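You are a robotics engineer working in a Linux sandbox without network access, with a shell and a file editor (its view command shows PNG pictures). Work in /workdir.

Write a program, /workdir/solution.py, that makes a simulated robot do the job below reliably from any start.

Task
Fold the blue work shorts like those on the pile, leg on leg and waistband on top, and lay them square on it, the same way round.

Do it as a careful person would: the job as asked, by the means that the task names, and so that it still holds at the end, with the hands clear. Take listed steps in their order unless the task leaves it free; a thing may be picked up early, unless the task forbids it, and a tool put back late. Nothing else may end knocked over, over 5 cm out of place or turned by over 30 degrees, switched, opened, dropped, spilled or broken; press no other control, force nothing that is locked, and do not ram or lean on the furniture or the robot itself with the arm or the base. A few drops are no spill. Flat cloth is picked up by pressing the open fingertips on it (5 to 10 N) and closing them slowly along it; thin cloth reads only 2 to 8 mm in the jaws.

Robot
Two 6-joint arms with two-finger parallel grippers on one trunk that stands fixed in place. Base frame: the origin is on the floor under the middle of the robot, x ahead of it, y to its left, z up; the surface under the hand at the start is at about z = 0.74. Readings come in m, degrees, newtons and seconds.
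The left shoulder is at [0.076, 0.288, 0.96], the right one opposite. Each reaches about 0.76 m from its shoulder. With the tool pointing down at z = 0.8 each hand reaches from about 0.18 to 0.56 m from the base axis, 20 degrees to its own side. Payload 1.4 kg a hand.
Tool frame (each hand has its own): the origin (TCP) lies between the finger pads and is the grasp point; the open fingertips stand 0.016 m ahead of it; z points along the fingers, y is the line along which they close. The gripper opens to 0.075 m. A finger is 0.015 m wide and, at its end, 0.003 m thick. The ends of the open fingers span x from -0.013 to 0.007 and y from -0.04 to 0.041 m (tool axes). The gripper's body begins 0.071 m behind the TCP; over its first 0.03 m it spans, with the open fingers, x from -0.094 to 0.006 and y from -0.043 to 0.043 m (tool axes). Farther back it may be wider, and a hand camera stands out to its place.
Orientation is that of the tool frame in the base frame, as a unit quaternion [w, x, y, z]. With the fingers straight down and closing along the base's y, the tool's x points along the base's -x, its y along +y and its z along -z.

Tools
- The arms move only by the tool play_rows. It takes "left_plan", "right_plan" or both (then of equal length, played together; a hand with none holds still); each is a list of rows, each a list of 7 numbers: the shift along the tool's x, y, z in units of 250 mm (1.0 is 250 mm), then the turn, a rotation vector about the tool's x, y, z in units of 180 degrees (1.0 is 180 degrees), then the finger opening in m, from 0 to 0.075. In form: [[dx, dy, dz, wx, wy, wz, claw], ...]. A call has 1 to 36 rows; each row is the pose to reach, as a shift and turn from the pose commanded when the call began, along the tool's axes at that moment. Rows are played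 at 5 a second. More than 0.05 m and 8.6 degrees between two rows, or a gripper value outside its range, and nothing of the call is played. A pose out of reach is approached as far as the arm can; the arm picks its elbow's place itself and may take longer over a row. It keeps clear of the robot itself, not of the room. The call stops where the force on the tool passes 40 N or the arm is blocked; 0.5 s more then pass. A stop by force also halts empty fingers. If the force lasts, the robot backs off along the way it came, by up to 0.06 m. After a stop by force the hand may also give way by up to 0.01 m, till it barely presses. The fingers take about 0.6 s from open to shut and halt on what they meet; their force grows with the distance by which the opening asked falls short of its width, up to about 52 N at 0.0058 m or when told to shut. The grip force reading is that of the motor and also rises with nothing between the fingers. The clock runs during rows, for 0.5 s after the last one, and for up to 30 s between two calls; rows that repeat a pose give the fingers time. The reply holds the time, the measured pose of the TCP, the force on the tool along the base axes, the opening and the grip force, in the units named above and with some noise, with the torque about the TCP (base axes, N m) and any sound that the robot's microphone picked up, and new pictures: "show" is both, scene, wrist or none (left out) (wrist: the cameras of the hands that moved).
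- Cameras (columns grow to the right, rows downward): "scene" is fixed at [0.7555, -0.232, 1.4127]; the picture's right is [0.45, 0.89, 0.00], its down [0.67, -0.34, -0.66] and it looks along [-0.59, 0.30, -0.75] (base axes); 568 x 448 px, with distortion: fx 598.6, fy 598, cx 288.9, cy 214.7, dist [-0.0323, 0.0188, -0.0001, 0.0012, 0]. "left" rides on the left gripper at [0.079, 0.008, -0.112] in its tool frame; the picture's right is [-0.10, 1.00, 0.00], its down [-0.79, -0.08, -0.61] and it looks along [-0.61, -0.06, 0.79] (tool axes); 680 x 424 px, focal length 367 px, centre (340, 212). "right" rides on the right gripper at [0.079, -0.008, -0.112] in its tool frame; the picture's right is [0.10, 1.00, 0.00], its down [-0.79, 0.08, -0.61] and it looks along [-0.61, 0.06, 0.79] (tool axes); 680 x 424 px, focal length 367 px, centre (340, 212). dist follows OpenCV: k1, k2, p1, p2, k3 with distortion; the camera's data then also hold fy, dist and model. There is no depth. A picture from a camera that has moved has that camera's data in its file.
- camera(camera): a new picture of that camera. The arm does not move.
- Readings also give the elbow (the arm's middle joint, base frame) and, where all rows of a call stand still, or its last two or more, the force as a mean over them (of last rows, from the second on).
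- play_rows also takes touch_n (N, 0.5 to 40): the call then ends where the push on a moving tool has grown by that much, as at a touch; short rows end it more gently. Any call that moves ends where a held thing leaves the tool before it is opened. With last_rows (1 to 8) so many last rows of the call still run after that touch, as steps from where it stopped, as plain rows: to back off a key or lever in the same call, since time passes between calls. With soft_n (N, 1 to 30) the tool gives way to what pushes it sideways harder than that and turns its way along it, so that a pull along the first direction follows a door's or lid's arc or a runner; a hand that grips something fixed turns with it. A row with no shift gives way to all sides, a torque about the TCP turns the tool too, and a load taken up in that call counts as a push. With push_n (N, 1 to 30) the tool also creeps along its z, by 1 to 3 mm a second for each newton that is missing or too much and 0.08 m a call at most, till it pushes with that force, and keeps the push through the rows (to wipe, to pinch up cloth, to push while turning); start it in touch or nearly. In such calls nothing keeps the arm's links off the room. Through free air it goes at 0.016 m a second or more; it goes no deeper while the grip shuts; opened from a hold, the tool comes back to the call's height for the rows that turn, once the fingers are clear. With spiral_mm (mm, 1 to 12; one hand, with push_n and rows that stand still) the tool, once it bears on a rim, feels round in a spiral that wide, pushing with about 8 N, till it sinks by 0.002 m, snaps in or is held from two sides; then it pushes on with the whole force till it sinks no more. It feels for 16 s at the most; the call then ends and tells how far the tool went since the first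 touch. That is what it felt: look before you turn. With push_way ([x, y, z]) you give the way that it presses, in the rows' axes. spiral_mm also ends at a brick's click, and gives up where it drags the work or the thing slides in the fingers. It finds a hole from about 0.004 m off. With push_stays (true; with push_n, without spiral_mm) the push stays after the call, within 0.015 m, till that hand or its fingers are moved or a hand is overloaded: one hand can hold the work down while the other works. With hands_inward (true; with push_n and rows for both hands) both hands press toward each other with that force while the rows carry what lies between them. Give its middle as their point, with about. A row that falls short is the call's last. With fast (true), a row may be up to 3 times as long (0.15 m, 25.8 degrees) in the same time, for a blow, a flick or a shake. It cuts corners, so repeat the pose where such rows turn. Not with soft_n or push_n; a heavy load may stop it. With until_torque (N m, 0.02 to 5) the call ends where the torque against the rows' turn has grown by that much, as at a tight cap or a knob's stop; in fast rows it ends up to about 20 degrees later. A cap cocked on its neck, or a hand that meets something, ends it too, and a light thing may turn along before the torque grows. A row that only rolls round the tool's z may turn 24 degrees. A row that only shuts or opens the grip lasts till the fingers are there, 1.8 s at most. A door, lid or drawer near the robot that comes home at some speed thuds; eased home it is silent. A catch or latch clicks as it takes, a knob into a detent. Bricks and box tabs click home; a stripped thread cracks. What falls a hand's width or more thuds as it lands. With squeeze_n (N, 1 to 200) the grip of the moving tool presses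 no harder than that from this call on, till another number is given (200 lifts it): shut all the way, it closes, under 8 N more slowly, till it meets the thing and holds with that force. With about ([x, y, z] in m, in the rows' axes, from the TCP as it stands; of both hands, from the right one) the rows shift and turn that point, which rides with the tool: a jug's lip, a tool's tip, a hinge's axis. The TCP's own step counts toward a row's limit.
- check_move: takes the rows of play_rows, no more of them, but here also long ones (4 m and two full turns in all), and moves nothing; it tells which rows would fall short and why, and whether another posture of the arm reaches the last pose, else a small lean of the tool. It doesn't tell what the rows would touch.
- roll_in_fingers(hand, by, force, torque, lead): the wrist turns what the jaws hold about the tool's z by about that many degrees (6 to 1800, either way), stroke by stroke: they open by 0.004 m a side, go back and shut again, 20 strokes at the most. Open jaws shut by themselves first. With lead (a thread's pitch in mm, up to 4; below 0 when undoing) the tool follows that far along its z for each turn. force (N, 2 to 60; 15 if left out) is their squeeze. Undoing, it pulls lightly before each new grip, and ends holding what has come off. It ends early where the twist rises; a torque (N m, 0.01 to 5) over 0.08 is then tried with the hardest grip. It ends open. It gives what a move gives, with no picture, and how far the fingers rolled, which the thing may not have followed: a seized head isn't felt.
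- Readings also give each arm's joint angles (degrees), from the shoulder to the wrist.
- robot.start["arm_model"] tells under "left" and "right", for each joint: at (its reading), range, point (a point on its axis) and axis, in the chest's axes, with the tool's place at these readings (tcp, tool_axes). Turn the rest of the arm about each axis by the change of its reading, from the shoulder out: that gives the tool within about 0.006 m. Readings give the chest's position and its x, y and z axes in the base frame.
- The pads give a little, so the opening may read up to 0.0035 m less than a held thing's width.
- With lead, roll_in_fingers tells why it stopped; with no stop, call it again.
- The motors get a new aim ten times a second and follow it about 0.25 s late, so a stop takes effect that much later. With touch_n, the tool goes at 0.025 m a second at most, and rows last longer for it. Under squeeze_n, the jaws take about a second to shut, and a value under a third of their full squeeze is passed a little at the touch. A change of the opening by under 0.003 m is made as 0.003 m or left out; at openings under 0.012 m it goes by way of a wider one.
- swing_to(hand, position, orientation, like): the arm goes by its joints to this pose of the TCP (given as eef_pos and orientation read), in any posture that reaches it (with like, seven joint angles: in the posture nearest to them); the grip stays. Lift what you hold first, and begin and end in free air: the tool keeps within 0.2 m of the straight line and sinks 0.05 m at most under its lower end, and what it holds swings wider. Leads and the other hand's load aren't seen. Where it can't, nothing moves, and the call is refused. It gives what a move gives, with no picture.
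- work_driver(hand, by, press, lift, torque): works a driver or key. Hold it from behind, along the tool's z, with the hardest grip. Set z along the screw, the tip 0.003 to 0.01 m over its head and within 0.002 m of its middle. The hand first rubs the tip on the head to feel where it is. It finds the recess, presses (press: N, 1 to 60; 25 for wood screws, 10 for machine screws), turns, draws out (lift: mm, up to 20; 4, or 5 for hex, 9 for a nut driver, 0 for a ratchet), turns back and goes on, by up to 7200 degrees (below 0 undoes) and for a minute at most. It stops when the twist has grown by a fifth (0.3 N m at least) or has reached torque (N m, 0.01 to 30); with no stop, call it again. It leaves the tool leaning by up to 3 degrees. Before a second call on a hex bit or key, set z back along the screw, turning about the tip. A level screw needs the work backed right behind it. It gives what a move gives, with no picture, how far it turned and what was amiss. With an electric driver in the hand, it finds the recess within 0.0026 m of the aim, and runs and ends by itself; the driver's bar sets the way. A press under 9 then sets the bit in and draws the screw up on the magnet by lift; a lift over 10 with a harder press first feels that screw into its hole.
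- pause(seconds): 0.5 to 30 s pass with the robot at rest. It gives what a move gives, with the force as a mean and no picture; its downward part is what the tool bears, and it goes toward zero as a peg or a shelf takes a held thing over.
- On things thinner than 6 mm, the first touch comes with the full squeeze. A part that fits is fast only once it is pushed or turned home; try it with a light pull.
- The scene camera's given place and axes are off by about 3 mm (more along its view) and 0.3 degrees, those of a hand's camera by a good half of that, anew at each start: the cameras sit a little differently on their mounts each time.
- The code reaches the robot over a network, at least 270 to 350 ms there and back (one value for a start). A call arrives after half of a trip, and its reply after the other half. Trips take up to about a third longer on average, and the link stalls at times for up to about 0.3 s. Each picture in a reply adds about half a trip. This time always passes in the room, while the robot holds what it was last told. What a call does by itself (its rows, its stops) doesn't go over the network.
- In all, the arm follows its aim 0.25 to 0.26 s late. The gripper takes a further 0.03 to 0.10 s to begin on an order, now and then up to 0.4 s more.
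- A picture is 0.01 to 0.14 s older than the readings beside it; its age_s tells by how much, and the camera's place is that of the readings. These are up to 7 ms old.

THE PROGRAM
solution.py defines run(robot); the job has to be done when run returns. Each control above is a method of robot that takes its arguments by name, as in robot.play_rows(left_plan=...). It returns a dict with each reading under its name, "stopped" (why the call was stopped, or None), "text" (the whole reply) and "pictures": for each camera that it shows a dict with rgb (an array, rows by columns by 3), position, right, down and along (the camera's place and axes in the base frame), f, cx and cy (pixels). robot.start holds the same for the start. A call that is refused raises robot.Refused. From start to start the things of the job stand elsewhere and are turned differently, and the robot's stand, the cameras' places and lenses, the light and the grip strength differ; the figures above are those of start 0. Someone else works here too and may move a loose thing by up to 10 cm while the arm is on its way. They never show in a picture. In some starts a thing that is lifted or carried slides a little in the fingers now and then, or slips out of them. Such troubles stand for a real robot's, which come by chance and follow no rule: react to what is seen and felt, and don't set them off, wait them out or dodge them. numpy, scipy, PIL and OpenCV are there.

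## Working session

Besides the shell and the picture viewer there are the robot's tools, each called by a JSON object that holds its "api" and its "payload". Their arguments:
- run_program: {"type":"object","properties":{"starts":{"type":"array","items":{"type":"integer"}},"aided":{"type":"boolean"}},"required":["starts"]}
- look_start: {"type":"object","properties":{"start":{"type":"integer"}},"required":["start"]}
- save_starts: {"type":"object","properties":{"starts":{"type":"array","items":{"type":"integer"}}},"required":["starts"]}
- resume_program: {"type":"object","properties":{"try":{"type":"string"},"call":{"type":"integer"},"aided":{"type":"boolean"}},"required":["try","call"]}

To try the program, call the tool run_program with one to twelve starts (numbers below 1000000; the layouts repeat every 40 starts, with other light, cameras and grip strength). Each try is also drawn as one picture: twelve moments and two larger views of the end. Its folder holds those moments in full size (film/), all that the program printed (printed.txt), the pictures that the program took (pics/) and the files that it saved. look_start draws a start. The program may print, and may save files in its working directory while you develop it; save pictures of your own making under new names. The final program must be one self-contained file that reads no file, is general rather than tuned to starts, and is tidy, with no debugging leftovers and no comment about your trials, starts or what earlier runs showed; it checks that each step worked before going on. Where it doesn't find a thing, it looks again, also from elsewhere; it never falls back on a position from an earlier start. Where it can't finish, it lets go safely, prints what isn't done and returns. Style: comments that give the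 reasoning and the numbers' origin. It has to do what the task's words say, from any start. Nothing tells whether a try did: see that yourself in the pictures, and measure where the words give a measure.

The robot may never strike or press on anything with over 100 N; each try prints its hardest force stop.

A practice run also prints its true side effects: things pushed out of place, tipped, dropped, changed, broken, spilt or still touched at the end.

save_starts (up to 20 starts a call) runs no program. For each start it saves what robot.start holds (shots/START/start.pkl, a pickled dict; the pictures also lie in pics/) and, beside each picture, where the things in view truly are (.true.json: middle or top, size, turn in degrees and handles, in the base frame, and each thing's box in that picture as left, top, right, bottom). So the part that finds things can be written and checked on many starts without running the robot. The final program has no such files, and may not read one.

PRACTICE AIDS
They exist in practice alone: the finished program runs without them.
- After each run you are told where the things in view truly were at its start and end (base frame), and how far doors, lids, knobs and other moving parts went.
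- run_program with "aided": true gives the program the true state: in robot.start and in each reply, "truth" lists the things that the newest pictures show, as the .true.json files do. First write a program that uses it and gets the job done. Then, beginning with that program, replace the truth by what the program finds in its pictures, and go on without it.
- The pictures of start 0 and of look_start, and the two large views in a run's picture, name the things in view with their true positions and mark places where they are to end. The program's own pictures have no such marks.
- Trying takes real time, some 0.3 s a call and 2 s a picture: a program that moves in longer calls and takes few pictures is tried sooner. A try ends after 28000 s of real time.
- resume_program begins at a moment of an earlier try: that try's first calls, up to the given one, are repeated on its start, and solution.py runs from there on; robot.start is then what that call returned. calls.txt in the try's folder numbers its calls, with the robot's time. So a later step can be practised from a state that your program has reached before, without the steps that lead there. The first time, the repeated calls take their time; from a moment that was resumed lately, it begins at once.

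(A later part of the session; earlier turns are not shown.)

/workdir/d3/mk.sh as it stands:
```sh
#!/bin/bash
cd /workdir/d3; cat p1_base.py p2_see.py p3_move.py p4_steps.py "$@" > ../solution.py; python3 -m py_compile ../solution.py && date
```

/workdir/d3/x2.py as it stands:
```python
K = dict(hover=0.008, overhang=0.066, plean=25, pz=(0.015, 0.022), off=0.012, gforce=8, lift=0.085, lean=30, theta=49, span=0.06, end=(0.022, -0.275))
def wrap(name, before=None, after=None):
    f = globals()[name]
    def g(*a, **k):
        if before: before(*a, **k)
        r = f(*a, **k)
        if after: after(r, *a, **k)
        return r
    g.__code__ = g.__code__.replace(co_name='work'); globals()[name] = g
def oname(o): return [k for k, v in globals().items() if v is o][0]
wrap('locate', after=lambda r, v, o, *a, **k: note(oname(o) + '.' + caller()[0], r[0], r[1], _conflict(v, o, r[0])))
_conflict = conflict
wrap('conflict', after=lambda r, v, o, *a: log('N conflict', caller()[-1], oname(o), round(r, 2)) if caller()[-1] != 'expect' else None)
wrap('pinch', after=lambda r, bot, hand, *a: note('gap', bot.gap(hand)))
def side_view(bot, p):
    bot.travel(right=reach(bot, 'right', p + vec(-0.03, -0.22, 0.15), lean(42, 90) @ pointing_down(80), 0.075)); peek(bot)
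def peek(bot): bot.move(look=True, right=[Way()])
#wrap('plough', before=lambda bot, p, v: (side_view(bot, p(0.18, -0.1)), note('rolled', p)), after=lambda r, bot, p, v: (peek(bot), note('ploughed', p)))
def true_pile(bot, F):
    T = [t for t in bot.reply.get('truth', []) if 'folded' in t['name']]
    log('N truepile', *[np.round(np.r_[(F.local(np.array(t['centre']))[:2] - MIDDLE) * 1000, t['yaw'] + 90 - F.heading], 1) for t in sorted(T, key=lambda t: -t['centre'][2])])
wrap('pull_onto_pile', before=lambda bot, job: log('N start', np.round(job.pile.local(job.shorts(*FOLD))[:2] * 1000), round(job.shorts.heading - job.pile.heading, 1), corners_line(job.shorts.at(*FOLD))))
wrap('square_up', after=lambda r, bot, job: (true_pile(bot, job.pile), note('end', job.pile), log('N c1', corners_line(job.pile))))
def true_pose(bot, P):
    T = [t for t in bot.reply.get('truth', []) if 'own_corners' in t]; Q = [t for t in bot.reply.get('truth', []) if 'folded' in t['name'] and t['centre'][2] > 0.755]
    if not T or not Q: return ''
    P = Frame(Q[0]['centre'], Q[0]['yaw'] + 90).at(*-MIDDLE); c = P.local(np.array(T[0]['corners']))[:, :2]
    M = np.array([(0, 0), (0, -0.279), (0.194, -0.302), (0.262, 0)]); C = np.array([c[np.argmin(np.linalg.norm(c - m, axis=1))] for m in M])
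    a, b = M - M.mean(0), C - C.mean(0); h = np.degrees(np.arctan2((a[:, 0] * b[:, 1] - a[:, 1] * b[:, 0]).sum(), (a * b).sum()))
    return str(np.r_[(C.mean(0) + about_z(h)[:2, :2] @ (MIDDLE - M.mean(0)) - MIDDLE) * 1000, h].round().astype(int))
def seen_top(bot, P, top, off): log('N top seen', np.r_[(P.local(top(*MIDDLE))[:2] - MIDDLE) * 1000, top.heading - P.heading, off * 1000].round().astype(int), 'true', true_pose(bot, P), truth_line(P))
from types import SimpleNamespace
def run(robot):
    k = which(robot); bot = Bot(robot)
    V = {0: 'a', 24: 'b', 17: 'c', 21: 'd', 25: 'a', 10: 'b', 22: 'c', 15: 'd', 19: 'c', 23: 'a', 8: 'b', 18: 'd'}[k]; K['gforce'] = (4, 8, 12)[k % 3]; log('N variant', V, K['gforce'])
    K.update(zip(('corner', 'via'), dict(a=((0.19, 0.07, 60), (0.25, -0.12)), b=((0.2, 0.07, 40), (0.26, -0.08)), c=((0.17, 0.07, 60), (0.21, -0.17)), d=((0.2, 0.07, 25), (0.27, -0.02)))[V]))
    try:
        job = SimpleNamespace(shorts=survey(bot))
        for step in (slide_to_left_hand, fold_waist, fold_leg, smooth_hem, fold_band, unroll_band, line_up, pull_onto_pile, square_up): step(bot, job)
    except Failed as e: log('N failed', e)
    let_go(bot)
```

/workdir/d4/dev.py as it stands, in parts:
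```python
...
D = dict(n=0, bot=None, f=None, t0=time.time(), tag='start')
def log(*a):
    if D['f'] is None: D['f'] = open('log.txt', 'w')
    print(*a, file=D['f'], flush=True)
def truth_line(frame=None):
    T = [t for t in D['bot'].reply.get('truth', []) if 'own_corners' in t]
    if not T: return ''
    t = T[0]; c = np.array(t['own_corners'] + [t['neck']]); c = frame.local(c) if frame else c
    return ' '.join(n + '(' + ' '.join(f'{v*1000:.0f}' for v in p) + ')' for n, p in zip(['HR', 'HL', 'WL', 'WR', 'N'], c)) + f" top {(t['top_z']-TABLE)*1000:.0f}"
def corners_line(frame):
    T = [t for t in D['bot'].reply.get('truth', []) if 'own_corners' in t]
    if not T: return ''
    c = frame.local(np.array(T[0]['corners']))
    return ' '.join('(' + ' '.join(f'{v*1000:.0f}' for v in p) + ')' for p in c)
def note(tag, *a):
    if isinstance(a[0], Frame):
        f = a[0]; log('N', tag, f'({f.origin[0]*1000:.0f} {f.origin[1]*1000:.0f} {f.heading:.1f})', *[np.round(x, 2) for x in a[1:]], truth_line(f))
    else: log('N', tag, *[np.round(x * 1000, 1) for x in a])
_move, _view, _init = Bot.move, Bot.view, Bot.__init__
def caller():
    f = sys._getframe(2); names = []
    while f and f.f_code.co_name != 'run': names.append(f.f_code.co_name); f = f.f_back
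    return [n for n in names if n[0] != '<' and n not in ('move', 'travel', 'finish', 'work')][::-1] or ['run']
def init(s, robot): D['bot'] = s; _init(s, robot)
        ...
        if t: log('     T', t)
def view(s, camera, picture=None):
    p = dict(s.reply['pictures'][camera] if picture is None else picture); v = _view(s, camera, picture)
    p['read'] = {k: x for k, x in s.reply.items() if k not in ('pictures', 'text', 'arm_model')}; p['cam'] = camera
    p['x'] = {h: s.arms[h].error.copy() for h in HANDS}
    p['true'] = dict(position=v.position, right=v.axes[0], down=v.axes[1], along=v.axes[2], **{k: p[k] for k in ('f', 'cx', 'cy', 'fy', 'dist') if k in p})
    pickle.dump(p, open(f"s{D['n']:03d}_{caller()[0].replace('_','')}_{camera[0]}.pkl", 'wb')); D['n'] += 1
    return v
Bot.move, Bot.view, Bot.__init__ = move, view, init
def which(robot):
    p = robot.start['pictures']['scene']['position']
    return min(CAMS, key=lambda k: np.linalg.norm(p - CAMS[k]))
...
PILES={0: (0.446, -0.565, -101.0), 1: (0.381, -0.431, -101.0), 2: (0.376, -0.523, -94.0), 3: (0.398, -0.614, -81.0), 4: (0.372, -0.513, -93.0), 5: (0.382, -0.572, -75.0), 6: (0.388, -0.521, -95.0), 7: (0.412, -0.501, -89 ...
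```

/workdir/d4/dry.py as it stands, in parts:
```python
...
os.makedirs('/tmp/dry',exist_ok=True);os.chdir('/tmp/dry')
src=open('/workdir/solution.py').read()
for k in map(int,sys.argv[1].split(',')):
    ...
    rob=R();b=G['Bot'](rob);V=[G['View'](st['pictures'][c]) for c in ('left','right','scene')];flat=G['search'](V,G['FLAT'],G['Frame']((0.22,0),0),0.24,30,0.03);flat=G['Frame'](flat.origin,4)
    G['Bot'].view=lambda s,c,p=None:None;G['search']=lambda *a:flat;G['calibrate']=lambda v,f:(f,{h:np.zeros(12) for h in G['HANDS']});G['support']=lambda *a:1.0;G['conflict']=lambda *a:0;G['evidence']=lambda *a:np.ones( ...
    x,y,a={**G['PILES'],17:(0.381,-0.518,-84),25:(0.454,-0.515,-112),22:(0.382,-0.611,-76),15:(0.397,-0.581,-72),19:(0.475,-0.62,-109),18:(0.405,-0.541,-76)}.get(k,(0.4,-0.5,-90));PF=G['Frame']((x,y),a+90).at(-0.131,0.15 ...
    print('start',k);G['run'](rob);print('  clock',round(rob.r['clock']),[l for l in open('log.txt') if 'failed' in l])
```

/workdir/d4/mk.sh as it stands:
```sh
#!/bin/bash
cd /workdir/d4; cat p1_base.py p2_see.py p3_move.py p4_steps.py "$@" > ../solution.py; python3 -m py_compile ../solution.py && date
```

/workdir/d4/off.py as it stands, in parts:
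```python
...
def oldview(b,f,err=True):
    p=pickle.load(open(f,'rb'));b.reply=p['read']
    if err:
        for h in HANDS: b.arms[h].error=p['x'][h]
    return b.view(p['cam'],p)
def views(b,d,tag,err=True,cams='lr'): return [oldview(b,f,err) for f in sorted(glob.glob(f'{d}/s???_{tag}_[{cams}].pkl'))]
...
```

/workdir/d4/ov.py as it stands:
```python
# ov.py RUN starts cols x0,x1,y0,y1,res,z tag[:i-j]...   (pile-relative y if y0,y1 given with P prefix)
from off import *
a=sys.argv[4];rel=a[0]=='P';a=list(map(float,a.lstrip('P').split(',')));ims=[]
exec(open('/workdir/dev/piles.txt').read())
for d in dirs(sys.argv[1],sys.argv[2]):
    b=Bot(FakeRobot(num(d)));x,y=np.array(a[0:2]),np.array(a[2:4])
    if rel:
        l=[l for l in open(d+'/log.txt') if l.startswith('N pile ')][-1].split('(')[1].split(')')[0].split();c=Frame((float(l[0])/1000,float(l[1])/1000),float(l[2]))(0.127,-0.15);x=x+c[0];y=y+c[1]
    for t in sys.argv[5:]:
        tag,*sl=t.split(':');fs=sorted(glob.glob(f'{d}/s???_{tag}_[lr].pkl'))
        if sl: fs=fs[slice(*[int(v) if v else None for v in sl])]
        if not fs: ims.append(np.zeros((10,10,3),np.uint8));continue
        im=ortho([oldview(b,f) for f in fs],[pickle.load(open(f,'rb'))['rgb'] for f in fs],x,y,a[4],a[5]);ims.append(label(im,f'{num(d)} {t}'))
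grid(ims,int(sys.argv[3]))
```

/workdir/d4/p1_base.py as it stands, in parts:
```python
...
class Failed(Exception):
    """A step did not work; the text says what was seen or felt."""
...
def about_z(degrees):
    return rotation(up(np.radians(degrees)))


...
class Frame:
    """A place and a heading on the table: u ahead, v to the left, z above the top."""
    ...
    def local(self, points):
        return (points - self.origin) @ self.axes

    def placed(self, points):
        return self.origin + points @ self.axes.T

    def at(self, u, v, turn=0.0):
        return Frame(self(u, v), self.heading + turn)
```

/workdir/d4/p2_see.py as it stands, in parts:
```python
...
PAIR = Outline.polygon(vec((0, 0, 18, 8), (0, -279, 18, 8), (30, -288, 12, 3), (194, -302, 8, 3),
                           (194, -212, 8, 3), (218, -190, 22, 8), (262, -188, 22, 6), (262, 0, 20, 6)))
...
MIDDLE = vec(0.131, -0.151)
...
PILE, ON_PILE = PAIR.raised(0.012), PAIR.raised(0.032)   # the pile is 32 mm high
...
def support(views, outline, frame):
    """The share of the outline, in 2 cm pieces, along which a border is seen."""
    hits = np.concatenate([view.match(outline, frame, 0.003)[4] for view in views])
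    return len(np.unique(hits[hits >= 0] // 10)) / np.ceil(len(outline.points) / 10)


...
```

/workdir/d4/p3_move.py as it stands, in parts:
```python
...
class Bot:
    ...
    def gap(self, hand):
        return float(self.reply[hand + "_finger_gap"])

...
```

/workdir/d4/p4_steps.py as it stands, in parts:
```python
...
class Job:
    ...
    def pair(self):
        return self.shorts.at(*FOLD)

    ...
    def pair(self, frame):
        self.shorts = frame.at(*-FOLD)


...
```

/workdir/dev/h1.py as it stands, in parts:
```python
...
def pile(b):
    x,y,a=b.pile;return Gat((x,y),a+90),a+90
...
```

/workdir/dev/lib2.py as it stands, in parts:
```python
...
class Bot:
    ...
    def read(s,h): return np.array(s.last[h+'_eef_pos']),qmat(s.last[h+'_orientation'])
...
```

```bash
    press = up(-force)
    views = bot.travel(look=True, **{hand: Way(resting(place, axes, gap, depth + 0.06), axes, gap)})
    if conflict(views, *thing) > 0.3:
        raise Failed("the cloth is no longer where it was seen")
    bot.move(0.02, **{hand: [Way(resting(place, axes, gap, depth + 0.022)),
                             Way(resting(place, axes, gap, depth)), Way(force=press), Way()]})
    for _ in range(3):
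        done = 1 - bot.gap(hand) / gap
        ways = [Way(resting(place + k * shift, axes, gap * (1 - k), depth), axes, gap * (1 - k), press)
                for k in np.arange(1, 9) / 8 if k > done + 0.05 or k == 1]
        try:
            bot.move(**{hand: ways + [Way()]})
            break
        except Failed:      # cloth that shifts between the closing jaws stops the call as a lost hold
            continue
    bot.move(0.02, **{hand: [Way(gap=0.0, force=ZERO), Way(bot.goal[hand].tip + up(lift))]})
    if bot.gap(hand) < least:
        raise Failed(f"the pinch holds only {1000 * bot.gap(hand):.1f} mm of cloth")


def carry(bot, hand, ways, step=0.03):
    """Move held cloth, at 0.15 m a second so that it does not billow, and check the hold."""
    bot.move(step, **{hand: ways})
    if bot.gap(hand) < ONE_LAYER:
        raise Failed("the cloth slipped out of the fingers")


def gliding(bot, hand, start, end, heading, turn, gap, force, height):
    """A pose above the cloth, and waypoints that press on it, slide it along and rise again.

    The fingertips grip the cloth better than the table does, whose drag is about 0.3 of
    the press. Open fingertips are two points, so they turn the cloth with them too.
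    """
    along = (end - start) / (np.linalg.norm(end - start) + 0.005)
    ways = []
    for k in np.linspace(0, 1, 4):
        place, facing = start + k * (end - start), heading + k * turn
        farthest = resting(place, np.eye(3), 0, height + 0.03) + 0.01 * toward(facing)
        axes = bot.arms[hand].reaching(farthest, pointing_down(facing), facing)
        ways.append(Way(resting(place, axes, gap, height), axes, gap, up(-force) + 0.3 * force * along))
    first, last = ways[0], ways[-1]
    above = first._replace(tip=first.tip + up(0.06), force=ZERO)
    return above, ([Way(first.tip), Way(force=up(-force))] + ways
                   + [Way(force=up(-force)), Way(force=ZERO), Way(last.tip + up(0.06))])


def glide(bot, hand, start, end, turn=0.0, gap=0.07, force=10):
    heading = bot.arms[hand].bearing((start + end) / 2) - turn / 2
    above, ways = gliding(bot, hand, start, end, heading, turn, gap, force, 0.008)
    bot.travel(**{hand: above})
    bot.move(0.025, **{hand: ways})


def let_go(bot):
    """Lower whatever is held, open, and take both hands up and aside."""
    for hand in HANDS:
        tip, axes, gap, _ = bot.goal[hand]
        ways = []
        if gap < 0.02 and bot.gap(hand) > ONE_LAYER:
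            tip = vec(tip[0], tip[1], min(tip[2], TABLE + 0.06))
            ways += [reach(bot, hand, tip, axes)._replace(force=ZERO), Way(gap=0.04), Way()]
        if tip[2] < TABLE + 0.12:
            ways += [Way(force=ZERO), reach(bot, hand, vec(tip[0], tip[1], TABLE + 0.12), axes)]
        if ways:
            bot.move(0.03, **{hand: ways})
    bot.travel(**PARKED)


# ---------------------------------------------------------------- steps

class Job:
    """What is known so far."""

    def __init__(self):
        self.shorts = None      # the frame that the shorts would have if they were unfolded
        self.pile = None        # the frame of the pile's top pair
        self.outlook = None     # how the pile was looked at
        self.before = None      # those views, without the new pair on it

    @property
    def pair(self):
        return self.shorts.at(*FOLD)

    @pair.setter
    def pair(self, frame):
        self.shorts = frame.at(*-FOLD)


def survey(bot, job):
    """Find the flat shorts, and calibrate the arms on them from three unlike poses each."""
    def roughly(views):
        return search(views, FLAT, Frame((0.22, 0), 0), 0.24, 30, 0.03)     # anywhere within reach

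    views = [View(bot.robot.start["pictures"]["scene"])] + bot.first_views
    for nearer in (0.0, 0.03, 0.05):
        middle = roughly(views)(0.25, 0)[1] / 2
        views = [] if nearer else views
        for x, y, z, heading, tilt in ((0.22, 0.22, 0.985, 0, -8), (0.42, 0.28, 0.955, -75, 0),
                                       (0.5, 0.22, 0.865, -10, 8)):
            views += bot.move(look=True, **{
                hand: [reach(bot, hand, vec(x, middle + side * (y - nearer), z + nearer / 2),
                             pointing_down(side * heading, tilt), 0.075)] for hand, side in SIDE.items()})
        flat, errors = calibrate(views, roughly(views))
        if support(views, FLAT, flat) > 0.8:
            for hand in HANDS:
                bot.arms[hand].error = errors[hand]
                bot.goal[hand] = Way(*bot.fingertips(hand), 0.075, ZERO)
            job.shorts = flat
            return
    raise Failed("the pictures do not show the flat shorts")


def slide_to_left_hand(bot, job):
    """Slide the shorts, with both hands, to where the left hand reaches both hems' corners.

    The waistband then lies just inside the table's near edge. The left hand, which pulls,
    goes 12 mm farther, so that the cloth between the hands stays taut.
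    """
    goal = Frame((0.19, 0.185), np.clip(job.shorts.heading, -8, 8) - 3)
    for _ in range(3):
        if np.linalg.norm(job.shorts.origin - goal.origin) > 0.05:
            above, ways = {}, {}
            for hand, spot, force, lead in (("left", (0.22, 0.2), 9, 0.012), ("right", (0.23, -0.13), 8, 0.0)):
                start, end = job.shorts(*spot), goal(*spot) + lead * goal.v
                first, last = bot.arms[hand].bearing(start), bot.arms[hand].bearing(end)
                above[hand], ways[hand] = gliding(bot, hand, start, end, first, last - first, 0.05, force, 0.004)
            bot.travel(**above)
            job.shorts = goal
            bot.move(0.025, **ways)
        views = bot.travel(look=True, left=Way(goal(0.03, 0.15, 0.23), pointing_down(0, -6), 0.0),
                           right=Way(goal(0.06, -0.25, 0.23), pointing_down(25, -4), 0.0))
        job.shorts = expect("the waist", views, WAIST, locate(views, FLAT, job.shorts), 0, 0)
        if np.linalg.norm(job.shorts.origin - goal.origin) <= 0.05:
            return
    raise Failed("the shorts do not slide")


def fold_waist(bot, job):
    """Lay the waistband's left end on its right end.

    The end (v = 0.197) is raked 40 mm inward, so the grip lies about 0.155 m from the
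    middle. On an arc flatter than a circle the cloth stays slack and drags nothing along.
    """
    waist = job.shorts
    gap, axes = 0.04, pointing_down(waist.heading, -20)     # leaning back keeps the wrist off the trunk
    bot.travel(right=Way(vec(0.33, -0.25, 0.95), pointing_down(35)))
    pinch(bot, "left", (WAIST, waist), waist(0.022, 0.177), axes, gap, -gap / 2 * waist.v, 8, 0.003, ONE_LAYER)
    radius = 0.152
    arc = [waist(0.022 - 0.018 * k, radius * np.cos(k * np.pi) - 0.006 * k, 0.014 + 0.7 * radius * np.sin(k * np.pi))
           for k in np.arange(1, 7) / 6]
    carry(bot, "left", [reach(bot, "left", tip, axes, heading=-90) for tip in arc])

    # Leaving outward, low over the cloth, strokes the raked end flat again.
    tip, out = arc[-1], -waist.v
    axes = bot.arms["left"].reaching(tip + 0.05 * out + up(0.05), axes, -90)
    bot.move(0.025, left=[Way(tip + 0.012 * out, gap=0.03), Way(), Way(tip + 0.05 * out + up(0.004), axes),
                          Way(tip + 0.05 * out + up(0.07))])


def fold_leg(bot, job):
    """Lay the left hem's outer corner on the right one's."""
    waist, gap, inset = job.shorts, 0.045, 0.03

    # Folding the waist swings the left leg toward the robot by about 53 degrees.
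    guess = waist.at(0.2, 0.245, 53).at(-LENGTH, -HEM_WIDTH)
    views = bot.travel(look=True, left=Way(guess(0.44, 0.28, 0.13), pointing_down(guess.heading), 0.075),
                       right=viewpoint(bot, "right", waist(0.25, -0.36), 30, 0, 0.32))
    corner = expect("the left hem's corner", views[:1], HEM_CORNER, guess, 0.1, 25)
    job.shorts = leg = expect("the right leg", views[1:], LEGS, waist, 0.1, 15)
    bot.travel(right=PARKED["right"])
    pinch(bot, "left", (HEM_CORNER, corner), corner(LENGTH - inset, HEM_WIDTH - gap / 2),
          pointing_down(corner.heading), gap, ZERO, 12, 0.002, ONE_LAYER)

    # The way arches over the crotch, so the leg hangs slack until it is spread at the end.
    # The pinch has gathered a gap's width of cloth; 8 mm more make up for the slack.
    start = resting(bot.goal["left"].tip, np.eye(3), 0, 0.014)
    end = leg(LENGTH - inset, -HEM_WIDTH + gap - 0.008, 0.014)
    middle, top = (start + end) / 2, waist(0.27, -0.03, 0.16)
    carry(bot, "left", [
        reach(bot, "left", middle + (start - middle) * np.cos(k * np.pi) + (top - middle) * np.sin(k * np.pi),
              pointing_down(corner.heading + (leg.heading - corner.heading) * min(1, 1.3 * k)))
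        for k in np.arange(1, 9) / 8], 0.035)
    clear = end - 0.03 * leg.v + vec(-0.012, 0, 0.004)
    bot.move(0.025, left=[Way(end - 0.008 * leg.v, gap=0.03), Way(),
                          reach(bot, "left", clear, pointing_down(leg.heading)), Way(clear + vec(-0.03, 0.02, 0.07))])
    job.shorts = expect("leg on leg", look_from_both_sides(bot, leg(0.26, -0.14)), HALF, leg)


def smooth_hem(bot, job):
    """Brush the upper leg outward over its side seam, too lightly to move the lower one."""
    for start, end in (((0.43, -0.24), (0.455, -0.34)), ((0.33, -0.235), (0.335, -0.325))):
        glide(bot, "right", job.shorts(*start), job.shorts(*end), gap=0.0, force=0.5)
    bot.travel(right=PARKED["right"])


def fold_band(bot, job):
    """Carry the waistband over the legs, to where it lies in the pairs on the pile."""
    # The hand must stand beyond x = 0.26 m to close along the shorts, so they go ahead a little.
    half = job.shorts
    ahead = max(0.01, 0.26 - half(0, -0.1)[0])
    glide(bot, "left", half(0.3, -0.14), half(0.3 + ahead, -0.14), gap=0.05, force=8)
    job.shorts = half.at(ahead, 0)
    views = look_from_both_sides(bot, job.shorts(0.2, -0.13))
    job.shorts = half = expect("leg on leg", views, HALF, job.shorts)
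    band = fit(views, BAND, half)

    # The near finger rakes both layers of the band up to the far one, which stands 80 mm
    # from the edge. Lifted high and drawn back, the cloth hangs square below the hand, and
    # the hems, 0.4 m of cloth ahead, slide in within reach.
    gap, held, high = 0.07, 0.08, 0.2
    axes = pointing_down(half.heading - 90)
    place = band(held - gap / 2, -0.11)
    across = half.local(place)[1]
    back = (0.25 - half(0, across)[0]) / half.u[0]
    aside = across + 0.14 * (0.14 - back)       # slightly leftward, or the legs would swing round
    legs = half.at(back + 0.4 - held - LENGTH, 0.02)
    bot.travel(right=viewpoint(bot, "right", legs(0.2, -0.45), legs.heading + 30, 20, 0.35))
    pinch(bot, "left", (BAND, band), place, axes, gap, gap / 2 * half.u, 16, 0.004, ALL_LAYERS, 0.04)

    def through(frame, points):
        return [reach(bot, "left", frame(u, v, z), lean(tilt, frame.heading) @ axes, heading=frame.heading)
                for u, v, z, tilt in points]

    job.shorts = legs
    carry(bot, "left", through(half, [(held + 0.02, across, 0.7 * high, 0),
                                      (min(held, back + 0.05), (across + aside) / 2, high, 0), (back, aside, high, 0)]))
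    views = bot.move(look=True, right=[Way()])
    if not borne_out(views, LEGS, locate(views, LEGS, legs, 0.08)):
        views += bot.travel(look=True, right=viewpoint(bot, "right", legs(0.4, -0.5), legs.heading + 75))
    job.shorts = legs = expect("the hems", views, LEGS, legs, 0.08)

    # Where the band lands decides where the fold forms: 66 mm beyond the hems, as on the pile.
    land, v = LENGTH + 0.066 - held, -0.1
    carry(bot, "left", through(legs, [(land - 0.2, v, 0.97 * high, 0), (land - 0.1, v, 0.8 * high, -5),
                                      (land - 0.03, v, 0.45 * high, -10), (land, v, 0.03, -15)]))
    opened, lifted = through(legs, [(land + 0.01, v, 0.028, -10), (land + 0.01, v, 0.1, 0)])
    bot.move(0.02, left=[opened._replace(gap=0.035), Way(), lifted])


def unroll_band(bot, job):
    """Turn out the band, which the pinch has left rolled up, and see that it lies flat.

    The shut fingers, leaning 25 degrees, skim the pair at 15 mm, just over its four layers.
    They catch only the roll and tip it forward.
    """
    def look():
        views = look_from_both_sides(bot, job.pair(*MIDDLE))
        job.pair = expect("the folded pair", views, PAIR_WITHOUT_BAND, job.pair)
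        return views

    lip = np.array([[(0.232, v, 0.015) for v in np.arange(-0.16, -0.025, 0.005)]])  # along a flat band's middle
    look()
    for across in (-0.1, -0.06, -0.14):
        pair = job.pair
        axes = lean(25, pair.heading) @ pointing_down(pair.heading - 90)
        ways = [reach(bot, "left", pair(u, across, z), axes, 0.0, pair.heading)
                for u, z in ((0.06, 0.1), (0.07, 0.015), (0.17, 0.015), (0.28, 0.022), (0.28, 0.09))]
        bot.travel(left=ways[0])
        bot.move(0.02, left=ways[1:])
        views = look()
        if np.mean(evidence(views, job.pair.placed(lip)) < 0) < 0.1:
            return
    raise Failed("the waistband does not lie flat")


def find_pile(bot, job):
    """Search the table's right end, and measure the pile from views that are centred on it."""
    for spot in ((0.4, -0.52), (0.45, -0.68), (0.35, -0.38)):
        pile = Frame(spot, 0).at(*-MIDDLE)
        for swing in (70, 70, 50):
            job.outlook = pile(*MIDDLE), swing
            job.before = look_down(bot, *job.outlook)
            pile = locate(job.before, PILE, pile, 0.18, 30)
            seen = support(job.before, PILE, pile)
            if seen > 0.65 and np.linalg.norm(pile(*MIDDLE) - job.outlook[0]) < 0.08:
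                # The outline is that of the whole stack; its top pair lies 4 mm and 2 degrees off it.
                job.pile = Frame(pile(*MIDDLE + (0.004, -0.002)), pile.heading + 2).at(*-MIDDLE)
                return
            if seen < 0.3:
                break
    raise Failed("the pictures do not show the pile")


# Drawn by its near right corner, the pair trails behind the hand like a cart with a 0.19 m
# shaft. The way below, in the pile's frame, ends with a straight stretch just long enough
# to swing it square, and needs less reach than a pull along the pile's diagonal would.
CORNER_START = (0.21, 0.07, 33)   # beside the pile, 7 cm clear of it: u, v and the pair's turn
CORNER_VIA = (0.27, -0.11)
CORNER_END = (0.022, -0.275)      # the pinch gathers 50 mm of the edge, which unrolls toward u = 0


def line_up(bot, job):
    """Slide the folded pair to its starting place beside the pile."""
    bot.travel(left=PARKED["left"])
    find_pile(bot, job)
    goal = job.pile.at(*CORNER_START).at(0, 0.279)
    for _ in range(3):
        # Pressed at its centre of weight it slides without turning; it lags by up to 16 mm.
        start, end = job.pair(0.09, -0.15), goal(0.09, -0.15)
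        lag = (end - start) * min(0.016 / np.linalg.norm(end - start), 0.1)
        turn, job.pair = goal.heading - job.pair.heading, goal
        glide(bot, "right", start, end + lag, turn)
        views = look_down(bot, goal(*MIDDLE))
        job.pair = locate(views, PAIR, goal)
        if support(views, PAIR, job.pair) < 0.5 or conflict(views, PAIR, job.pair) > 0.2:
            job.pair = goal
            raise Failed("the pictures do not show the folded pair beside the pile")
        if conflict(views, PILE, job.pile) > 0.3:
            raise Failed("the pile is no longer where it was seen")
        if np.linalg.norm(job.pair(*MIDDLE) - goal(*MIDDLE)) < 0.03 and abs(job.pair.heading - goal.heading) < 10:
            return
    raise Failed("the folded pair does not slide")


def pull_onto_pile(bot, job):
    """Pinch all layers at the near right corner and draw the pair onto the pile."""
    pair, pile, span = job.pair, job.pile, 0.06

    # The near finger stands on the table, just off the fold; the far one rakes toward it.
    for tilt in range(10, 32, 3):
        axes = lean(tilt, pair.heading) @ pointing_down(pair.heading - 88)
        if bot.arms["right"].inverse(pair(span / 2, -0.255, 0.06) - axes @ TIP, axes)[1]:
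            break
    pinch(bot, "right", (PAIR_WITHOUT_BAND, pair), pair(span / 2 - 0.007, -0.255), axes,
          span / np.cos(np.radians(tilt)), -span / 2 * pair.u, 10, 0.002, ALL_LAYERS)

    # At 85 mm the corner clears the pile; lifted much higher, the hem would hang and tuck under.
    # The fingers lean along the cloth, so that it leaves them without a kink.
    via, end, turned = pile(*CORNER_VIA), pile(*CORNER_END), pair.heading - pile.heading
    for place, height, turn, tilt in ((bot.goal["right"].tip, 0.087, turned, 30), (via, 0.085, turned, 30),
                                      (via + 0.6 * (end - via), 0.08, 0.3 * turned, 30), (end, 0.05, 0, 15)):
        axes = lean(tilt, pile.heading + turn) @ pointing_down(pile.heading + turn - 85)
        carry(bot, "right", [reach(bot, "right", vec(place[0], place[1], TABLE + height), axes)])

    # Backing out before rising lays the gathered edge down instead of lifting it.
    opened, drawn, lifted = (reach(bot, "right", end - by * pile.u + up(z), axes, 0.035)
                             for by, z in ((0.01, 0.054), (0.045, 0.06), (0.045, 0.13)))
    bot.move(0.02, right=[opened, Way(), drawn, lifted])


def check_result(bot, job):
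    """Compare the pile's outline with what it was: the task allows 2.5 cm at the edges."""
    views = look_down(bot, *job.outlook)
    top = fit(views, ON_PILE, job.pile, (0.05, 0.04, 0.03, 0.02, 0.015, 0.012, 0.012), job.before)
    edges = job.pile.local(top.placed(np.c_[PAIR.points, PAIR.foot]))[:, :2]
    off = np.abs(np.r_[edges.min(0) - PAIR.points.min(0), edges.max(0) - PAIR.points.max(0)]).max()
    if off > 0.025:
        raise Failed(f"the pair lies {100 * off:.1f} cm off the pile's edges")


# ---------------------------------------------------------------- the job

STEPS = ((survey, "finding the shorts"),
         (slide_to_left_hand, "sliding them within reach"),
         (fold_waist, "folding the waist"),
         (fold_leg, "laying leg on leg"),
         (smooth_hem, "smoothing the hem"),
         (fold_band, "folding the waistband over"),
         (unroll_band, "flattening the waistband"),
         (line_up, "sliding the pair to the pile"),
         (pull_onto_pile, "laying it on the pile"),
         (check_result, "checking that it lies square"))

# How the shorts can lie between steps: the outline, its place in the shorts' frame, and the
# first and the last of the steps that can go on from there. The least specific comes last.
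STAGES = ((PAIR_WITHOUT_BAND, FOLD, 6, 7), (HALF, ZERO[:2], 4, 5), (FLAT, ZERO[:2], 1, 1),
          (WAIST_FOLDED, ZERO[:2], 3, 3))


def take_stock(bot, job, failed):
    """After a failed step, look from up to six places how the shorts lie; gives the next step."""
    if job.shorts is None or failed == len(STEPS) - 1:
        return failed
    views = []
    for back, height in ((0.065, 0.36), (0.15, 0.4), (0.0, 0.3)):
        views += look_from_both_sides(bot, job.shorts(0.33, -0.12), back, height)
        for outline, place, first, last in STAGES:
            frame = locate(views, outline, job.shorts.at(*place), 0.18, 45)
            if borne_out(views, outline, frame):
                job.shorts = frame.at(*-place)
                return int(np.clip(failed, first, last))
    raise Failed("the pictures show no stage of the folding to go on from")


def finish(bot):
    """Clear the hands. A move that is stopped backs off by itself, so it is worth repeating."""
    for _ in range(3):
        try:
            return let_go(bot)
        except Failed as trouble:
            print(f"Trouble while clearing the hands: {trouble}.")


def run(robot):
    bot, job, step, retries = Bot(robot), Job(), 0, 4
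    while step < len(STEPS):
        action, name = STEPS[step]
        try:
            action(bot, job)
            step += 1
        except Failed as trouble:
            print(f"Trouble while {name}: {trouble}.")
            if action is check_result or retries == 0:
                break
            retries -= 1
            finish(bot)
            try:
                step = take_stock(bot, job, step)
            except Failed as trouble:
                print(f"Giving up: {trouble}.")
                break
    finish(bot)
    if step < len(STEPS):
        print("Not done: " + ", ".join(name for _, name in STEPS[step:]) + ".")
    else:
        print("The shorts are folded and lie square on the pile.")
E
python3 - <<'E'
s=open('/workdir/d4/p3_move.py').read()
s=s.replace('''            self.adopt(hand, min(self.gap(hand), 0.075))
''','''            self.adopt(hand, min(self.gap(hand), 0.075))
        self.first_views = [self.view(camera) for camera in HANDS + ("scene",)]
''')
open('/workdir/d4/p3_move.py','w').write(s)
s=open('/workdir/d4/p4_steps.py').read()
s=s.replace('''    views = [View(bot.robot.start["pictures"]["scene"])] + bot.first_views
''','''    views = list(bot.first_views)
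''')
s=s.replace('''    if job.shorts is None or failed == len(STEPS) - 1:
''','''    if job.shorts is None:
''')
open('/workdir/d4/p4_steps.py','w').write(s)
E
grep -n "first_views" *.py
```

```text
p3_move.py:111:        self.first_views = [self.view(camera) for camera in HANDS + ("scene",)]
p4_steps.py:149:    views = list(bot.first_views)
```

```bash
cd /workdir/d4; python3 - <<'E'
s=open('p4_steps.py').read()
s=s.replace('''        self.before = None      # those views, without the new pair on it
''','''        self.before = None      # those views, without the new pair on it
        self.undone = []        # what fell short without stopping the work
''')
s=s.replace('''    raise Failed("the waistband does not lie flat")
''','''    job.undone.append("getting the waistband quite flat")
''')
s=s.replace("(bot.goal[\"right\"].tip, 0.087, turned, 30)","(bot.goal[\"right\"].tip, 0.085, turned, 30)")
s=s.replace('''    if step < len(STEPS):
        print("Not done: " + ", ".join(name for _, name in STEPS[step:]) + ".")
    else:
        print("The shorts are folded and lie square on the pile.")
''','''    undone = job.undone + [name for _, name in STEPS[step:]]
    print(f"Not done: {', '.join(undone)}." if undone else "The shorts are folded and lie square on the pile.")
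''')
s=s.replace('(check_result, "checking that it lies square")','(check_result, "getting it square")')
open('p4_steps.py','w').write(s)
s=open('dev.py').read()
s=s[:s.index('def which')]
s=s.replace('''def view(s, camera, picture=None):
    p = dict(s.reply['pictures'][camera] if picture is None else picture); v = _view(s, camera, picture)''','''def view(s, camera):
    p = dict(s.reply['pictures'][camera]); v = _view(s, camera)''')
s=s.replace("('move', 'travel', 'finish', 'work')","('move', 'travel', 'work', 'init')")
s+='''
def wrap(name, before=None, after=None):
    f = globals()[name]
    def g(*a, **k):
        if before: before(*a, **k)
        r = f(*a, **k)
        if after: after(r, *a, **k)
        return r
    g.__code__ = g.__code__.replace(co_name='work'); globals()[name] = g
def oname(o): return [k for k, v in globals().items() if v is o][0]
_conflict, _print = conflict, print
def print(*a, **k):
    if 'file' not in k: log('N said', *a)
    _print(*a, **k)
wrap('locate', after=lambda r, v, o, *a, **k: note(oname(o) + '.' + caller()[0], r, support(v, o, r), _conflict(v, o, r)))
wrap('conflict', after=lambda r, v, o, *a: log('N conflict', caller()[-1], oname(o), round(r, 2)) if caller()[-1] != 'borne_out' else None)
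wrap('pinch', after=lambda r, bot, hand, *a: note('gap', bot.gap(hand)))
wrap('fit', after=lambda r, v, o, pile, *a, **k: seen_top(D['bot'], pile, r) if o is ON_PILE else None)
wrap('take_stock', after=lambda r, *a: log('N said resume at', STEPS[r][1]))
def true_pile(bot, F):
    T = [t for t in bot.reply.get('truth', []) if 'folded' in t['name']]
    log('N truepile', *[np.round(np.r_[(F.local(np.array(t['centre']))[:2] - MIDDLE) * 1000, t['yaw'] + 90 - F.heading], 1) for t in sorted(T, key=lambda t: -t['centre'][2])])
def true_pose(bot, P):
    T = [t for t in bot.reply.get('truth', []) if 'own_corners' in t]; Q = [t for t in bot.reply.get('truth', []) if 'folded' in t['name'] and t['centre'][2] > 0.755]
    if not T or not Q: return ''
    P = Frame(Q[0]['centre'], Q[0]['yaw'] + 90).at(*-MIDDLE); c = P.local(np.array(T[0]['corners']))[:, :2]
    M = np.array([(0, 0), (0, -0.279), (0.194, -0.302), (0.262, 0)]); C = np.array([c[np.argmin(np.linalg.norm(c - m, axis=1))] for m in M])
    a, b = M - M.mean(0), C - C.mean(0); h = np.degrees(np.arctan2((a[:, 0] * b[:, 1] - a[:, 1] * b[:, 0]).sum(), (a * b).sum()))
    return str(np.r_[(C.mean(0) + about_z(h)[:2, :2] @ (MIDDLE - M.mean(0)) - MIDDLE) * 1000, h].round().astype(int))
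def seen_top(bot, P, top):
    e = P.local(top.placed(np.c_[PAIR.points, PAIR.foot]))[:, :2]; off = np.abs(np.r_[e.min(0) - PAIR.points.min(0), e.max(0) - PAIR.points.max(0)]).max()
    log('N top seen', np.r_[(P.local(top(*MIDDLE))[:2] - MIDDLE) * 1000, top.heading - P.heading, off * 1000].round().astype(int), 'true', true_pose(bot, P), truth_line(P))
    true_pile(bot, P); note('end', P); log('N c1', corners_line(P))
wrap('pull_onto_pile', before=lambda bot, job: log('N start', np.round(job.pile.local(job.pair(0, -0.279))[:2] * 1000), round(job.pair.heading - job.pile.heading, 1), corners_line(job.pair)))
def rewire():
    global STEPS
    STEPS = tuple((globals()[f.__name__], n) for f, n in STEPS)
rewire()
'''
open('dev.py','w').write(s)
s=open('off.py').read()
s=s.replace("return b.view(p['cam'],p)","b.reply=dict(b.reply,pictures={p['cam']:p});return b.view(p['cam'])")
open('off.py','w').write(s)
s=open('ov.py').read()
s=s.replace("l.startswith('N pile ')","l.startswith('N PILE.')").replace("exec(open('/workdir/dev/piles.txt').read())\n","")
open('ov.py','w').write(s)
s=open('dry.py').read()
s=s.replace("{**G['PILES'],","{**PILES,").replace("src=open","exec(open('/workdir/dev/piles.txt').read())\nsrc=open")
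s=s.replace("G['locate']=lambda v,o,g,*a,**k:(PF if inspect.stack()[1].function=='find_pile' else g,1.0)","G['locate']=lambda v,o,g,*a,**k:PF if inspect.stack()[1].function=='find_pile' else g")
s=s.replace("g.at(0.02,0,4) if len(a)>1 else g","g").replace("G['Bot'].view=lambda s,c,p=None:None","G['Bot'].view=lambda s,c:None")
s=s.replace("[l for l in open('log.txt') if 'failed' in l]","np.round(G.get('LEANS',0))")
open('dry.py','w').write(s)
E
cat > x3.py <<'E'
_run = run
def run(robot):
    global CORNER_START, CORNER_VIA
    V = 'efg'[int(robot.start['pictures']['scene']['position'][0] * 1e4) % 3]; log('N variant', V)
    CORNER_START, CORNER_VIA = dict(e=((0.21, 0.07, 33), (0.27, -0.11)), f=((0.21, 0.07, 33), (0.28, -0.1)), g=((0.22, 0.07, 25), (0.27, -0.1)))[V]
    _run(robot)
E
./mk.sh; python3 dry.py 0,19,24,25,21,32,14,11,3,15 2>&1 | cut -c1-220
```

```text
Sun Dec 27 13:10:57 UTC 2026
start 0
The shorts are folded and lie square on the pile.
  clock 185 0
start 19
The shorts are folded and lie square on the pile.
  clock 193 0
start 24
The shorts are folded and lie square on the pile.
  clock 185 0
start 25
The shorts are folded and lie square on the pile.
  clock 184 0
start 21
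The shorts are folded and lie square on the pile.
  clock 193 0
start 32
The shorts are folded and lie square on the pile.
  clock 188 0
start 14
The shorts are folded and lie square on the pile.
  clock 189 0
start 11
The shorts are folded and lie square on the pile.
  clock 183 0
start 3
The shorts are folded and lie square on the pile.
  clock 193 0
start 15
The shorts are folded and lie square on the pile.
  clock 185 0
```

```bash
cd /workdir/d4; ./mk.sh dev.py x3.py; python3 dry.py 19,25 2>&1 | cut -c1-220; cat /tmp/dry/log.txt | grep "^N" | head -30
```

```text
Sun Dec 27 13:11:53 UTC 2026
start 19
The shorts are folded and lie square on the pile.
  clock 193 0
start 25
The shorts are folded and lie square on the pile.
  clock 184 0
N variant f
N gap 8.0
N gap 8.0
N gap 8.0
N start [210.  70.] 33.0 
N gap 8.0
N said The shorts are folded and lie square on the pile.
```

{"api": "run_program", "payload": {"starts": [59,64,65,52,66,68,69,70,72,73,74,79], "aided": true}}

```text
start 59: the program ran to its end; ended at 190 s after 60 calls; force stops 0; side effects: none; picture: runs/019_start59/film.png
truly, at the start (base frame, m): blue work shorts middle [0.476, -0.1, 0.743], its own corners (two of the hem, then the upper outer ends) [[0.735, -0.4, 0.746], [0.691, 0.233, 0.746], [0.221, 0.081, 0.747], [0.249, -0.311, 0.751]], the middle of its top edge [0.235, -0.117, 0.742], 100% lying open
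truly, at the end (base frame, m): blue work shorts middle [0.677, 0.074, 0.753], its own corners (two of the hem, then the upper outer ends) [[0.566, -0.096, 0.743], [0.583, -0.081, 0.76], [0.675, 0.001, 0.789], [0.652, 0.018, 0.769]], the middle of its top edge [0.775, 0.119, 0.777], 26% lying open; folded blue shorts middle [0.466, -0.62, 0.764], turned -109.0 degrees; folded blue shorts middle [0.458, -0.604, 0.748], turned -112.0 degrees
Trouble while flattening the waistband: the pictures do not show the folded pair.
Trouble while flattening the waistband: [ 0.78 -0.07  0.76] is out of reach.
Trouble while flattening the waistband: [ 0.78 -0.07  0.76] is out of reach.
Trouble while flattening the waistband: [ 0.78 -0.07  0.76] is out of reach.
Trouble while flattening the waistband: [ 0.78 -0.07  0.76] is out of reach.
Not done: flattening the waistband, sliding the pair to the pile, laying it on the pile, getting it square.

start 64: the program ran to its end; ended at 201 s after 62 calls; force stops 0; side effects: none; picture: runs/019_start64/film.png
truly, at the start (base frame, m): blue work shorts middle [0.426, 0.0, 0.743], its own corners (two of the hem, then the upper outer ends) [[0.685, -0.3, 0.746], [0.641, 0.333, 0.746], [0.171, 0.181, 0.747], [0.199, -0.211, 0.751]], the middle of its top edge [0.185, -0.017, 0.742], 100% lying open
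truly, at the end (base frame, m): blue work shorts middle [0.376, -0.548, 0.781], its own corners (two of the hem, then the upper outer ends) [[0.401, -0.732, 0.774], [0.387, -0.733, 0.79], [0.504, -0.638, 0.774], [0.484, -0.648, 0.789]], the middle of its top edge [0.555, -0.476, 0.799], 31% lying open; folded blue shorts middle [0.39, -0.56, 0.764], turned -107.0 degrees; folded blue shorts middle [0.381, -0.544, 0.748], turned -110.0 degrees
The shorts are folded and lie square on the pile.

start 65: the program ran to its end; ended at 199 s after 62 calls; force stops 0; side effects: none; picture: runs/019_start65/film.png
truly, at the start (base frame, m): blue work shorts middle [0.426, 0.0, 0.743], its own corners (two of the hem, then the upper outer ends) [[0.685, -0.3, 0.746], [0.641, 0.333, 0.746], [0.171, 0.181, 0.747], [0.199, -0.211, 0.751]], the middle of its top edge [0.185, -0.017, 0.742], 100% lying open
truly, at the end (base frame, m): blue work shorts middle [0.456, -0.505, 0.781], its own corners (two of the hem, then the upper outer ends) [[0.46, -0.693, 0.769], [0.457, -0.688, 0.792], [0.593, -0.593, 0.772], [0.557, -0.616, 0.78]], the middle of its top edge [0.635, -0.451, 0.803], 31% lying open; folded blue shorts middle [0.454, -0.515, 0.764], turned -112.0 degrees; folded blue shorts middle [0.449, -0.497, 0.748], turned -114.0 degrees
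The shorts are folded and lie square on the pile.

start 52: the program ran to its end; ended at 192 s after 62 calls; force stops 0; side effects: none; picture: runs/019_start52/film.png
truly, at the start (base frame, m): blue work shorts middle [0.426, 0.05, 0.743], its own corners (two of the hem, then the upper outer ends) [[0.685, -0.25, 0.746], [0.641, 0.383, 0.746], [0.171, 0.231, 0.747], [0.199, -0.161, 0.751]], the middle of its top edge [0.185, 0.033, 0.742], 100% lying open; folded blue shorts middle [0.393, -0.484, 0.764], turned -71.0 degrees; folded blue shorts middle [0.37, -0.479, 0.748], turned -74.0 degrees
truly, at the end (base frame, m): blue work shorts middle [0.399, -0.488, 0.781], its own corners (two of the hem, then the upper outer ends) [[0.509, -0.631, 0.754], [0.51, -0.632, 0.781], [0.554, -0.503, 0.758], [0.547, -0.518, 0.782]], the middle of its top edge [0.518, -0.334, 0.795], 30% lying open; folded blue shorts middle [0.393, -0.484, 0.764], turned -71.0 degrees; folded blue shorts middle [0.37, -0.479, 0.748], turned -74.0 degrees
Trouble while getting it square: the pair lies 2.6 cm off the pile's edges.
Not done: getting it square.

start 66: the program ran to its end; ended at 196 s after 62 calls; force stops 0; side effects: none; picture: runs/019_start66/film.png
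truly, at the start (base frame, m): blue work shorts middle [0.426, 0.0, 0.743], its own corners (two of the hem, then the upper outer ends) [[0.685, -0.3, 0.746], [0.641, 0.333, 0.746], [0.171, 0.181, 0.747], [0.199, -0.211, 0.751]], the middle of its top edge [0.185, -0.017, 0.742], 100% lying open; folded blue shorts middle [0.401, -0.494, 0.764], turned -97.0 degrees; folded blue shorts middle [0.383, -0.486, 0.748], turned -99.0 degrees
truly, at the end (base frame, m): blue work shorts middle [0.4, -0.491, 0.782], its own corners (two of the hem, then the upper outer ends) [[0.451, -0.669, 0.767], [0.438, -0.672, 0.787], [0.545, -0.563, 0.771], [0.521, -0.58, 0.785]], the middle of its top edge [0.568, -0.406, 0.798], 31% lying open; folded blue shorts middle [0.401, -0.494, 0.764], turned -97.0 degrees; folded blue shorts middle [0.383, -0.486, 0.748], turned -99.0 degrees
The shorts are folded and lie square on the pile.

start 68: the program ran to its end; ended at 193 s after 62 calls; force stops 0; side effects: none; picture: runs/019_start68/film.png
truly, at the start (base frame, m): blue work shorts middle [0.476, -0.05, 0.743], its own corners (two of the hem, then the upper outer ends) [[0.735, -0.35, 0.746], [0.691, 0.283, 0.746], [0.221, 0.131, 0.747], [0.249, -0.261, 0.751]], the middle of its top edge [0.235, -0.067, 0.742], 100% lying open; folded blue shorts middle [0.436, -0.575, 0.764], turned -91.0 degrees; folded blue shorts middle [0.416, -0.574, 0.748], turned -94.0 degrees
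truly, at the end (base frame, m): blue work shorts middle [0.425, -0.562, 0.782], its own corners (two of the hem, then the upper outer ends) [[0.507, -0.732, 0.772], [0.488, -0.736, 0.793], [0.58, -0.605, 0.772], [0.558, -0.626, 0.782]], the middle of its top edge [0.574, -0.442, 0.8], 31% lying open; folded blue shorts middle [0.436, -0.575, 0.764], turned -91.0 degrees; folded blue shorts middle [0.416, -0.574, 0.748], turned -94.0 degrees
The shorts are folded and lie square on the pile.

start 69: the program ran to its end; ended at 199 s after 62 calls; force stops 0; side effects: none; picture: runs/019_start69/film.png
truly, at the start (base frame, m): blue work shorts middle [0.476, -0.05, 0.743], its own corners (two of the hem, then the upper outer ends) [[0.735, -0.35, 0.746], [0.691, 0.283, 0.746], [0.221, 0.131, 0.747], [0.249, -0.261, 0.751]], the middle of its top edge [0.235, -0.067, 0.742], 100% lying open; folded blue shorts middle [0.417, -0.55, 0.764], turned -81.0 degrees; folded blue shorts middle [0.4, -0.549, 0.748], turned -84.0 degrees
truly, at the end (base frame, m): blue work shorts middle [0.403, -0.545, 0.782], its own corners (two of the hem, then the upper outer ends) [[0.516, -0.698, 0.77], [0.501, -0.7, 0.792], [0.554, -0.565, 0.778], [0.538, -0.591, 0.794]], the middle of its top edge [0.532, -0.419, 0.799], 30% lying open; folded blue shorts middle [0.417, -0.55, 0.764], turned -81.0 degrees; folded blue shorts middle [0.4, -0.549, 0.748], turned -84.0 degrees
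The shorts are folded and lie square on the pile.

start 70: the program ran to its end; ended at 200 s after 62 calls; force stops 0; side effects: none; picture: runs/019_start70/film.png
truly, at the start (base frame, m): blue work shorts middle [0.426, 0.0, 0.743], its own corners (two of the hem, then the upper outer ends) [[0.685, -0.3, 0.746], [0.641, 0.333, 0.746], [0.171, 0.181, 0.747], [0.199, -0.211, 0.751]], the middle of its top edge [0.185, -0.017, 0.742], 100% lying open; folded blue shorts middle [0.401, -0.491, 0.764], turned -96.0 degrees; folded blue shorts middle [0.382, -0.483, 0.748], turned -98.0 degrees
truly, at the end (base frame, m): blue work shorts middle [0.384, -0.481, 0.782], its own corners (two of the hem, then the upper outer ends) [[0.457, -0.658, 0.771], [0.443, -0.656, 0.795], [0.525, -0.534, 0.777], [0.502, -0.559, 0.796]], the middle of its top edge [0.536, -0.385, 0.799], 30% lying open; folded blue shorts middle [0.401, -0.491, 0.764], turned -96.0 degrees; folded blue shorts middle [0.382, -0.483, 0.748], turned -98.0 degrees
The shorts are folded and lie square on the pile.

start 72: the program ran to its end; ended at 201 s after 65 calls; force stops 0; side effects: none; picture: runs/019_start72/film.png
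truly, at the start (base frame, m): blue work shorts middle [0.426, 0.1, 0.743], its own corners (two of the hem, then the upper outer ends) [[0.685, -0.2, 0.746], [0.641, 0.433, 0.746], [0.171, 0.281, 0.747], [0.199, -0.111, 0.751]], the middle of its top edge [0.185, 0.083, 0.742], 100% lying open; folded blue shorts middle [0.403, -0.397, 0.764], turned -91.0 degrees; folded blue shorts middle [0.383, -0.397, 0.748], turned -94.0 degrees
truly, at the end (base frame, m): blue work shorts middle [0.379, -0.379, 0.782], its own corners (two of the hem, then the upper outer ends) [[0.479, -0.543, 0.772], [0.462, -0.549, 0.787], [0.525, -0.417, 0.779], [0.497, -0.44, 0.81]], the middle of its top edge [0.514, -0.266, 0.802], 30% lying open; folded blue shorts middle [0.403, -0.397, 0.764], turned -91.0 degrees; folded blue shorts middle [0.383, -0.397, 0.748], turned -94.0 degrees
The shorts are folded and lie square on the pile.

start 73: the program ran to its end; ended at 206 s after 64 calls; force stops 0; side effects: none; picture: runs/019_start73/film.png
truly, at the start (base frame, m): blue work shorts middle [0.426, 0.0, 0.743], its own corners (two of the hem, then the upper outer ends) [[0.685, -0.3, 0.746], [0.641, 0.333, 0.746], [0.171, 0.181, 0.747], [0.199, -0.211, 0.751]], the middle of its top edge [0.185, -0.017, 0.742], 100% lying open; folded blue shorts middle [0.336, -0.47, 0.764], turned -88.0 degrees; folded blue shorts middle [0.317, -0.472, 0.748], turned -91.0 degrees
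truly, at the end (base frame, m): blue work shorts middle [0.319, -0.459, 0.782], its own corners (two of the hem, then the upper outer ends) [[0.42, -0.62, 0.774], [0.4, -0.619, 0.795], [0.465, -0.491, 0.78], [0.447, -0.529, 0.781]], the middle of its top edge [0.456, -0.35, 0.798], 30% lying open; folded blue shorts middle [0.336, -0.47, 0.764], turned -88.0 degrees; folded blue shorts middle [0.317, -0.472, 0.748], turned -91.0 degrees
The shorts are folded and lie square on the pile.

start 74: the program ran to its end; ended at 199 s after 63 calls; force stops 0; side effects: none; picture: runs/019_start74/film.png
truly, at the start (base frame, m): blue work shorts middle [0.426, 0.05, 0.743], its own corners (two of the hem, then the upper outer ends) [[0.685, -0.25, 0.746], [0.641, 0.383, 0.746], [0.171, 0.231, 0.747], [0.199, -0.161, 0.751]], the middle of its top edge [0.185, 0.033, 0.742], 100% lying open; folded blue shorts middle [0.425, -0.456, 0.764], turned -86.0 degrees; folded blue shorts middle [0.406, -0.457, 0.748], turned -88.0 degrees
truly, at the end (base frame, m): blue work shorts middle [0.405, -0.451, 0.782], its own corners (two of the hem, then the upper outer ends) [[0.51, -0.611, 0.771], [0.496, -0.612, 0.791], [0.558, -0.477, 0.78], [0.536, -0.505, 0.792]], the middle of its top edge [0.537, -0.324, 0.8], 30% lying open; folded blue shorts middle [0.425, -0.456, 0.764], turned -86.0 degrees; folded blue shorts middle [0.406, -0.457, 0.748], turned -88.0 degrees
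The shorts are folded and lie square on the pile.

start 79: the program ran to its end; ended at 267 s after 82 calls; force stops 0; side effects: none; picture: runs/019_start79/film.png
truly, at the start (base frame, m): blue work shorts middle [0.476, 0.1, 0.743], its own corners (two of the hem, then the upper outer ends) [[0.735, -0.2, 0.746], [0.691, 0.433, 0.746], [0.221, 0.281, 0.747], [0.249, -0.111, 0.751]], the middle of its top edge [0.235, 0.083, 0.742], 100% lying open; folded blue shorts middle [0.434, -0.422, 0.764], turned -80.0 degrees; folded blue shorts middle [0.416, -0.421, 0.748], turned -83.0 degrees
truly, at the end (base frame, m): blue work shorts middle [0.418, -0.413, 0.782], its own corners (two of the hem, then the upper outer ends) [[0.55, -0.549, 0.763], [0.525, -0.555, 0.792], [0.572, -0.415, 0.779], [0.532, -0.488, 0.791]], the middle of its top edge [0.535, -0.307, 0.799], 29% lying open; folded blue shorts middle [0.434, -0.422, 0.764], turned -80.0 degrees; folded blue shorts middle [0.416, -0.421, 0.748], turned -83.0 degrees
Trouble while laying it on the pile: the pinch holds only 3.5 mm of cloth.
The shorts are folded and lie square on the pile.
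```

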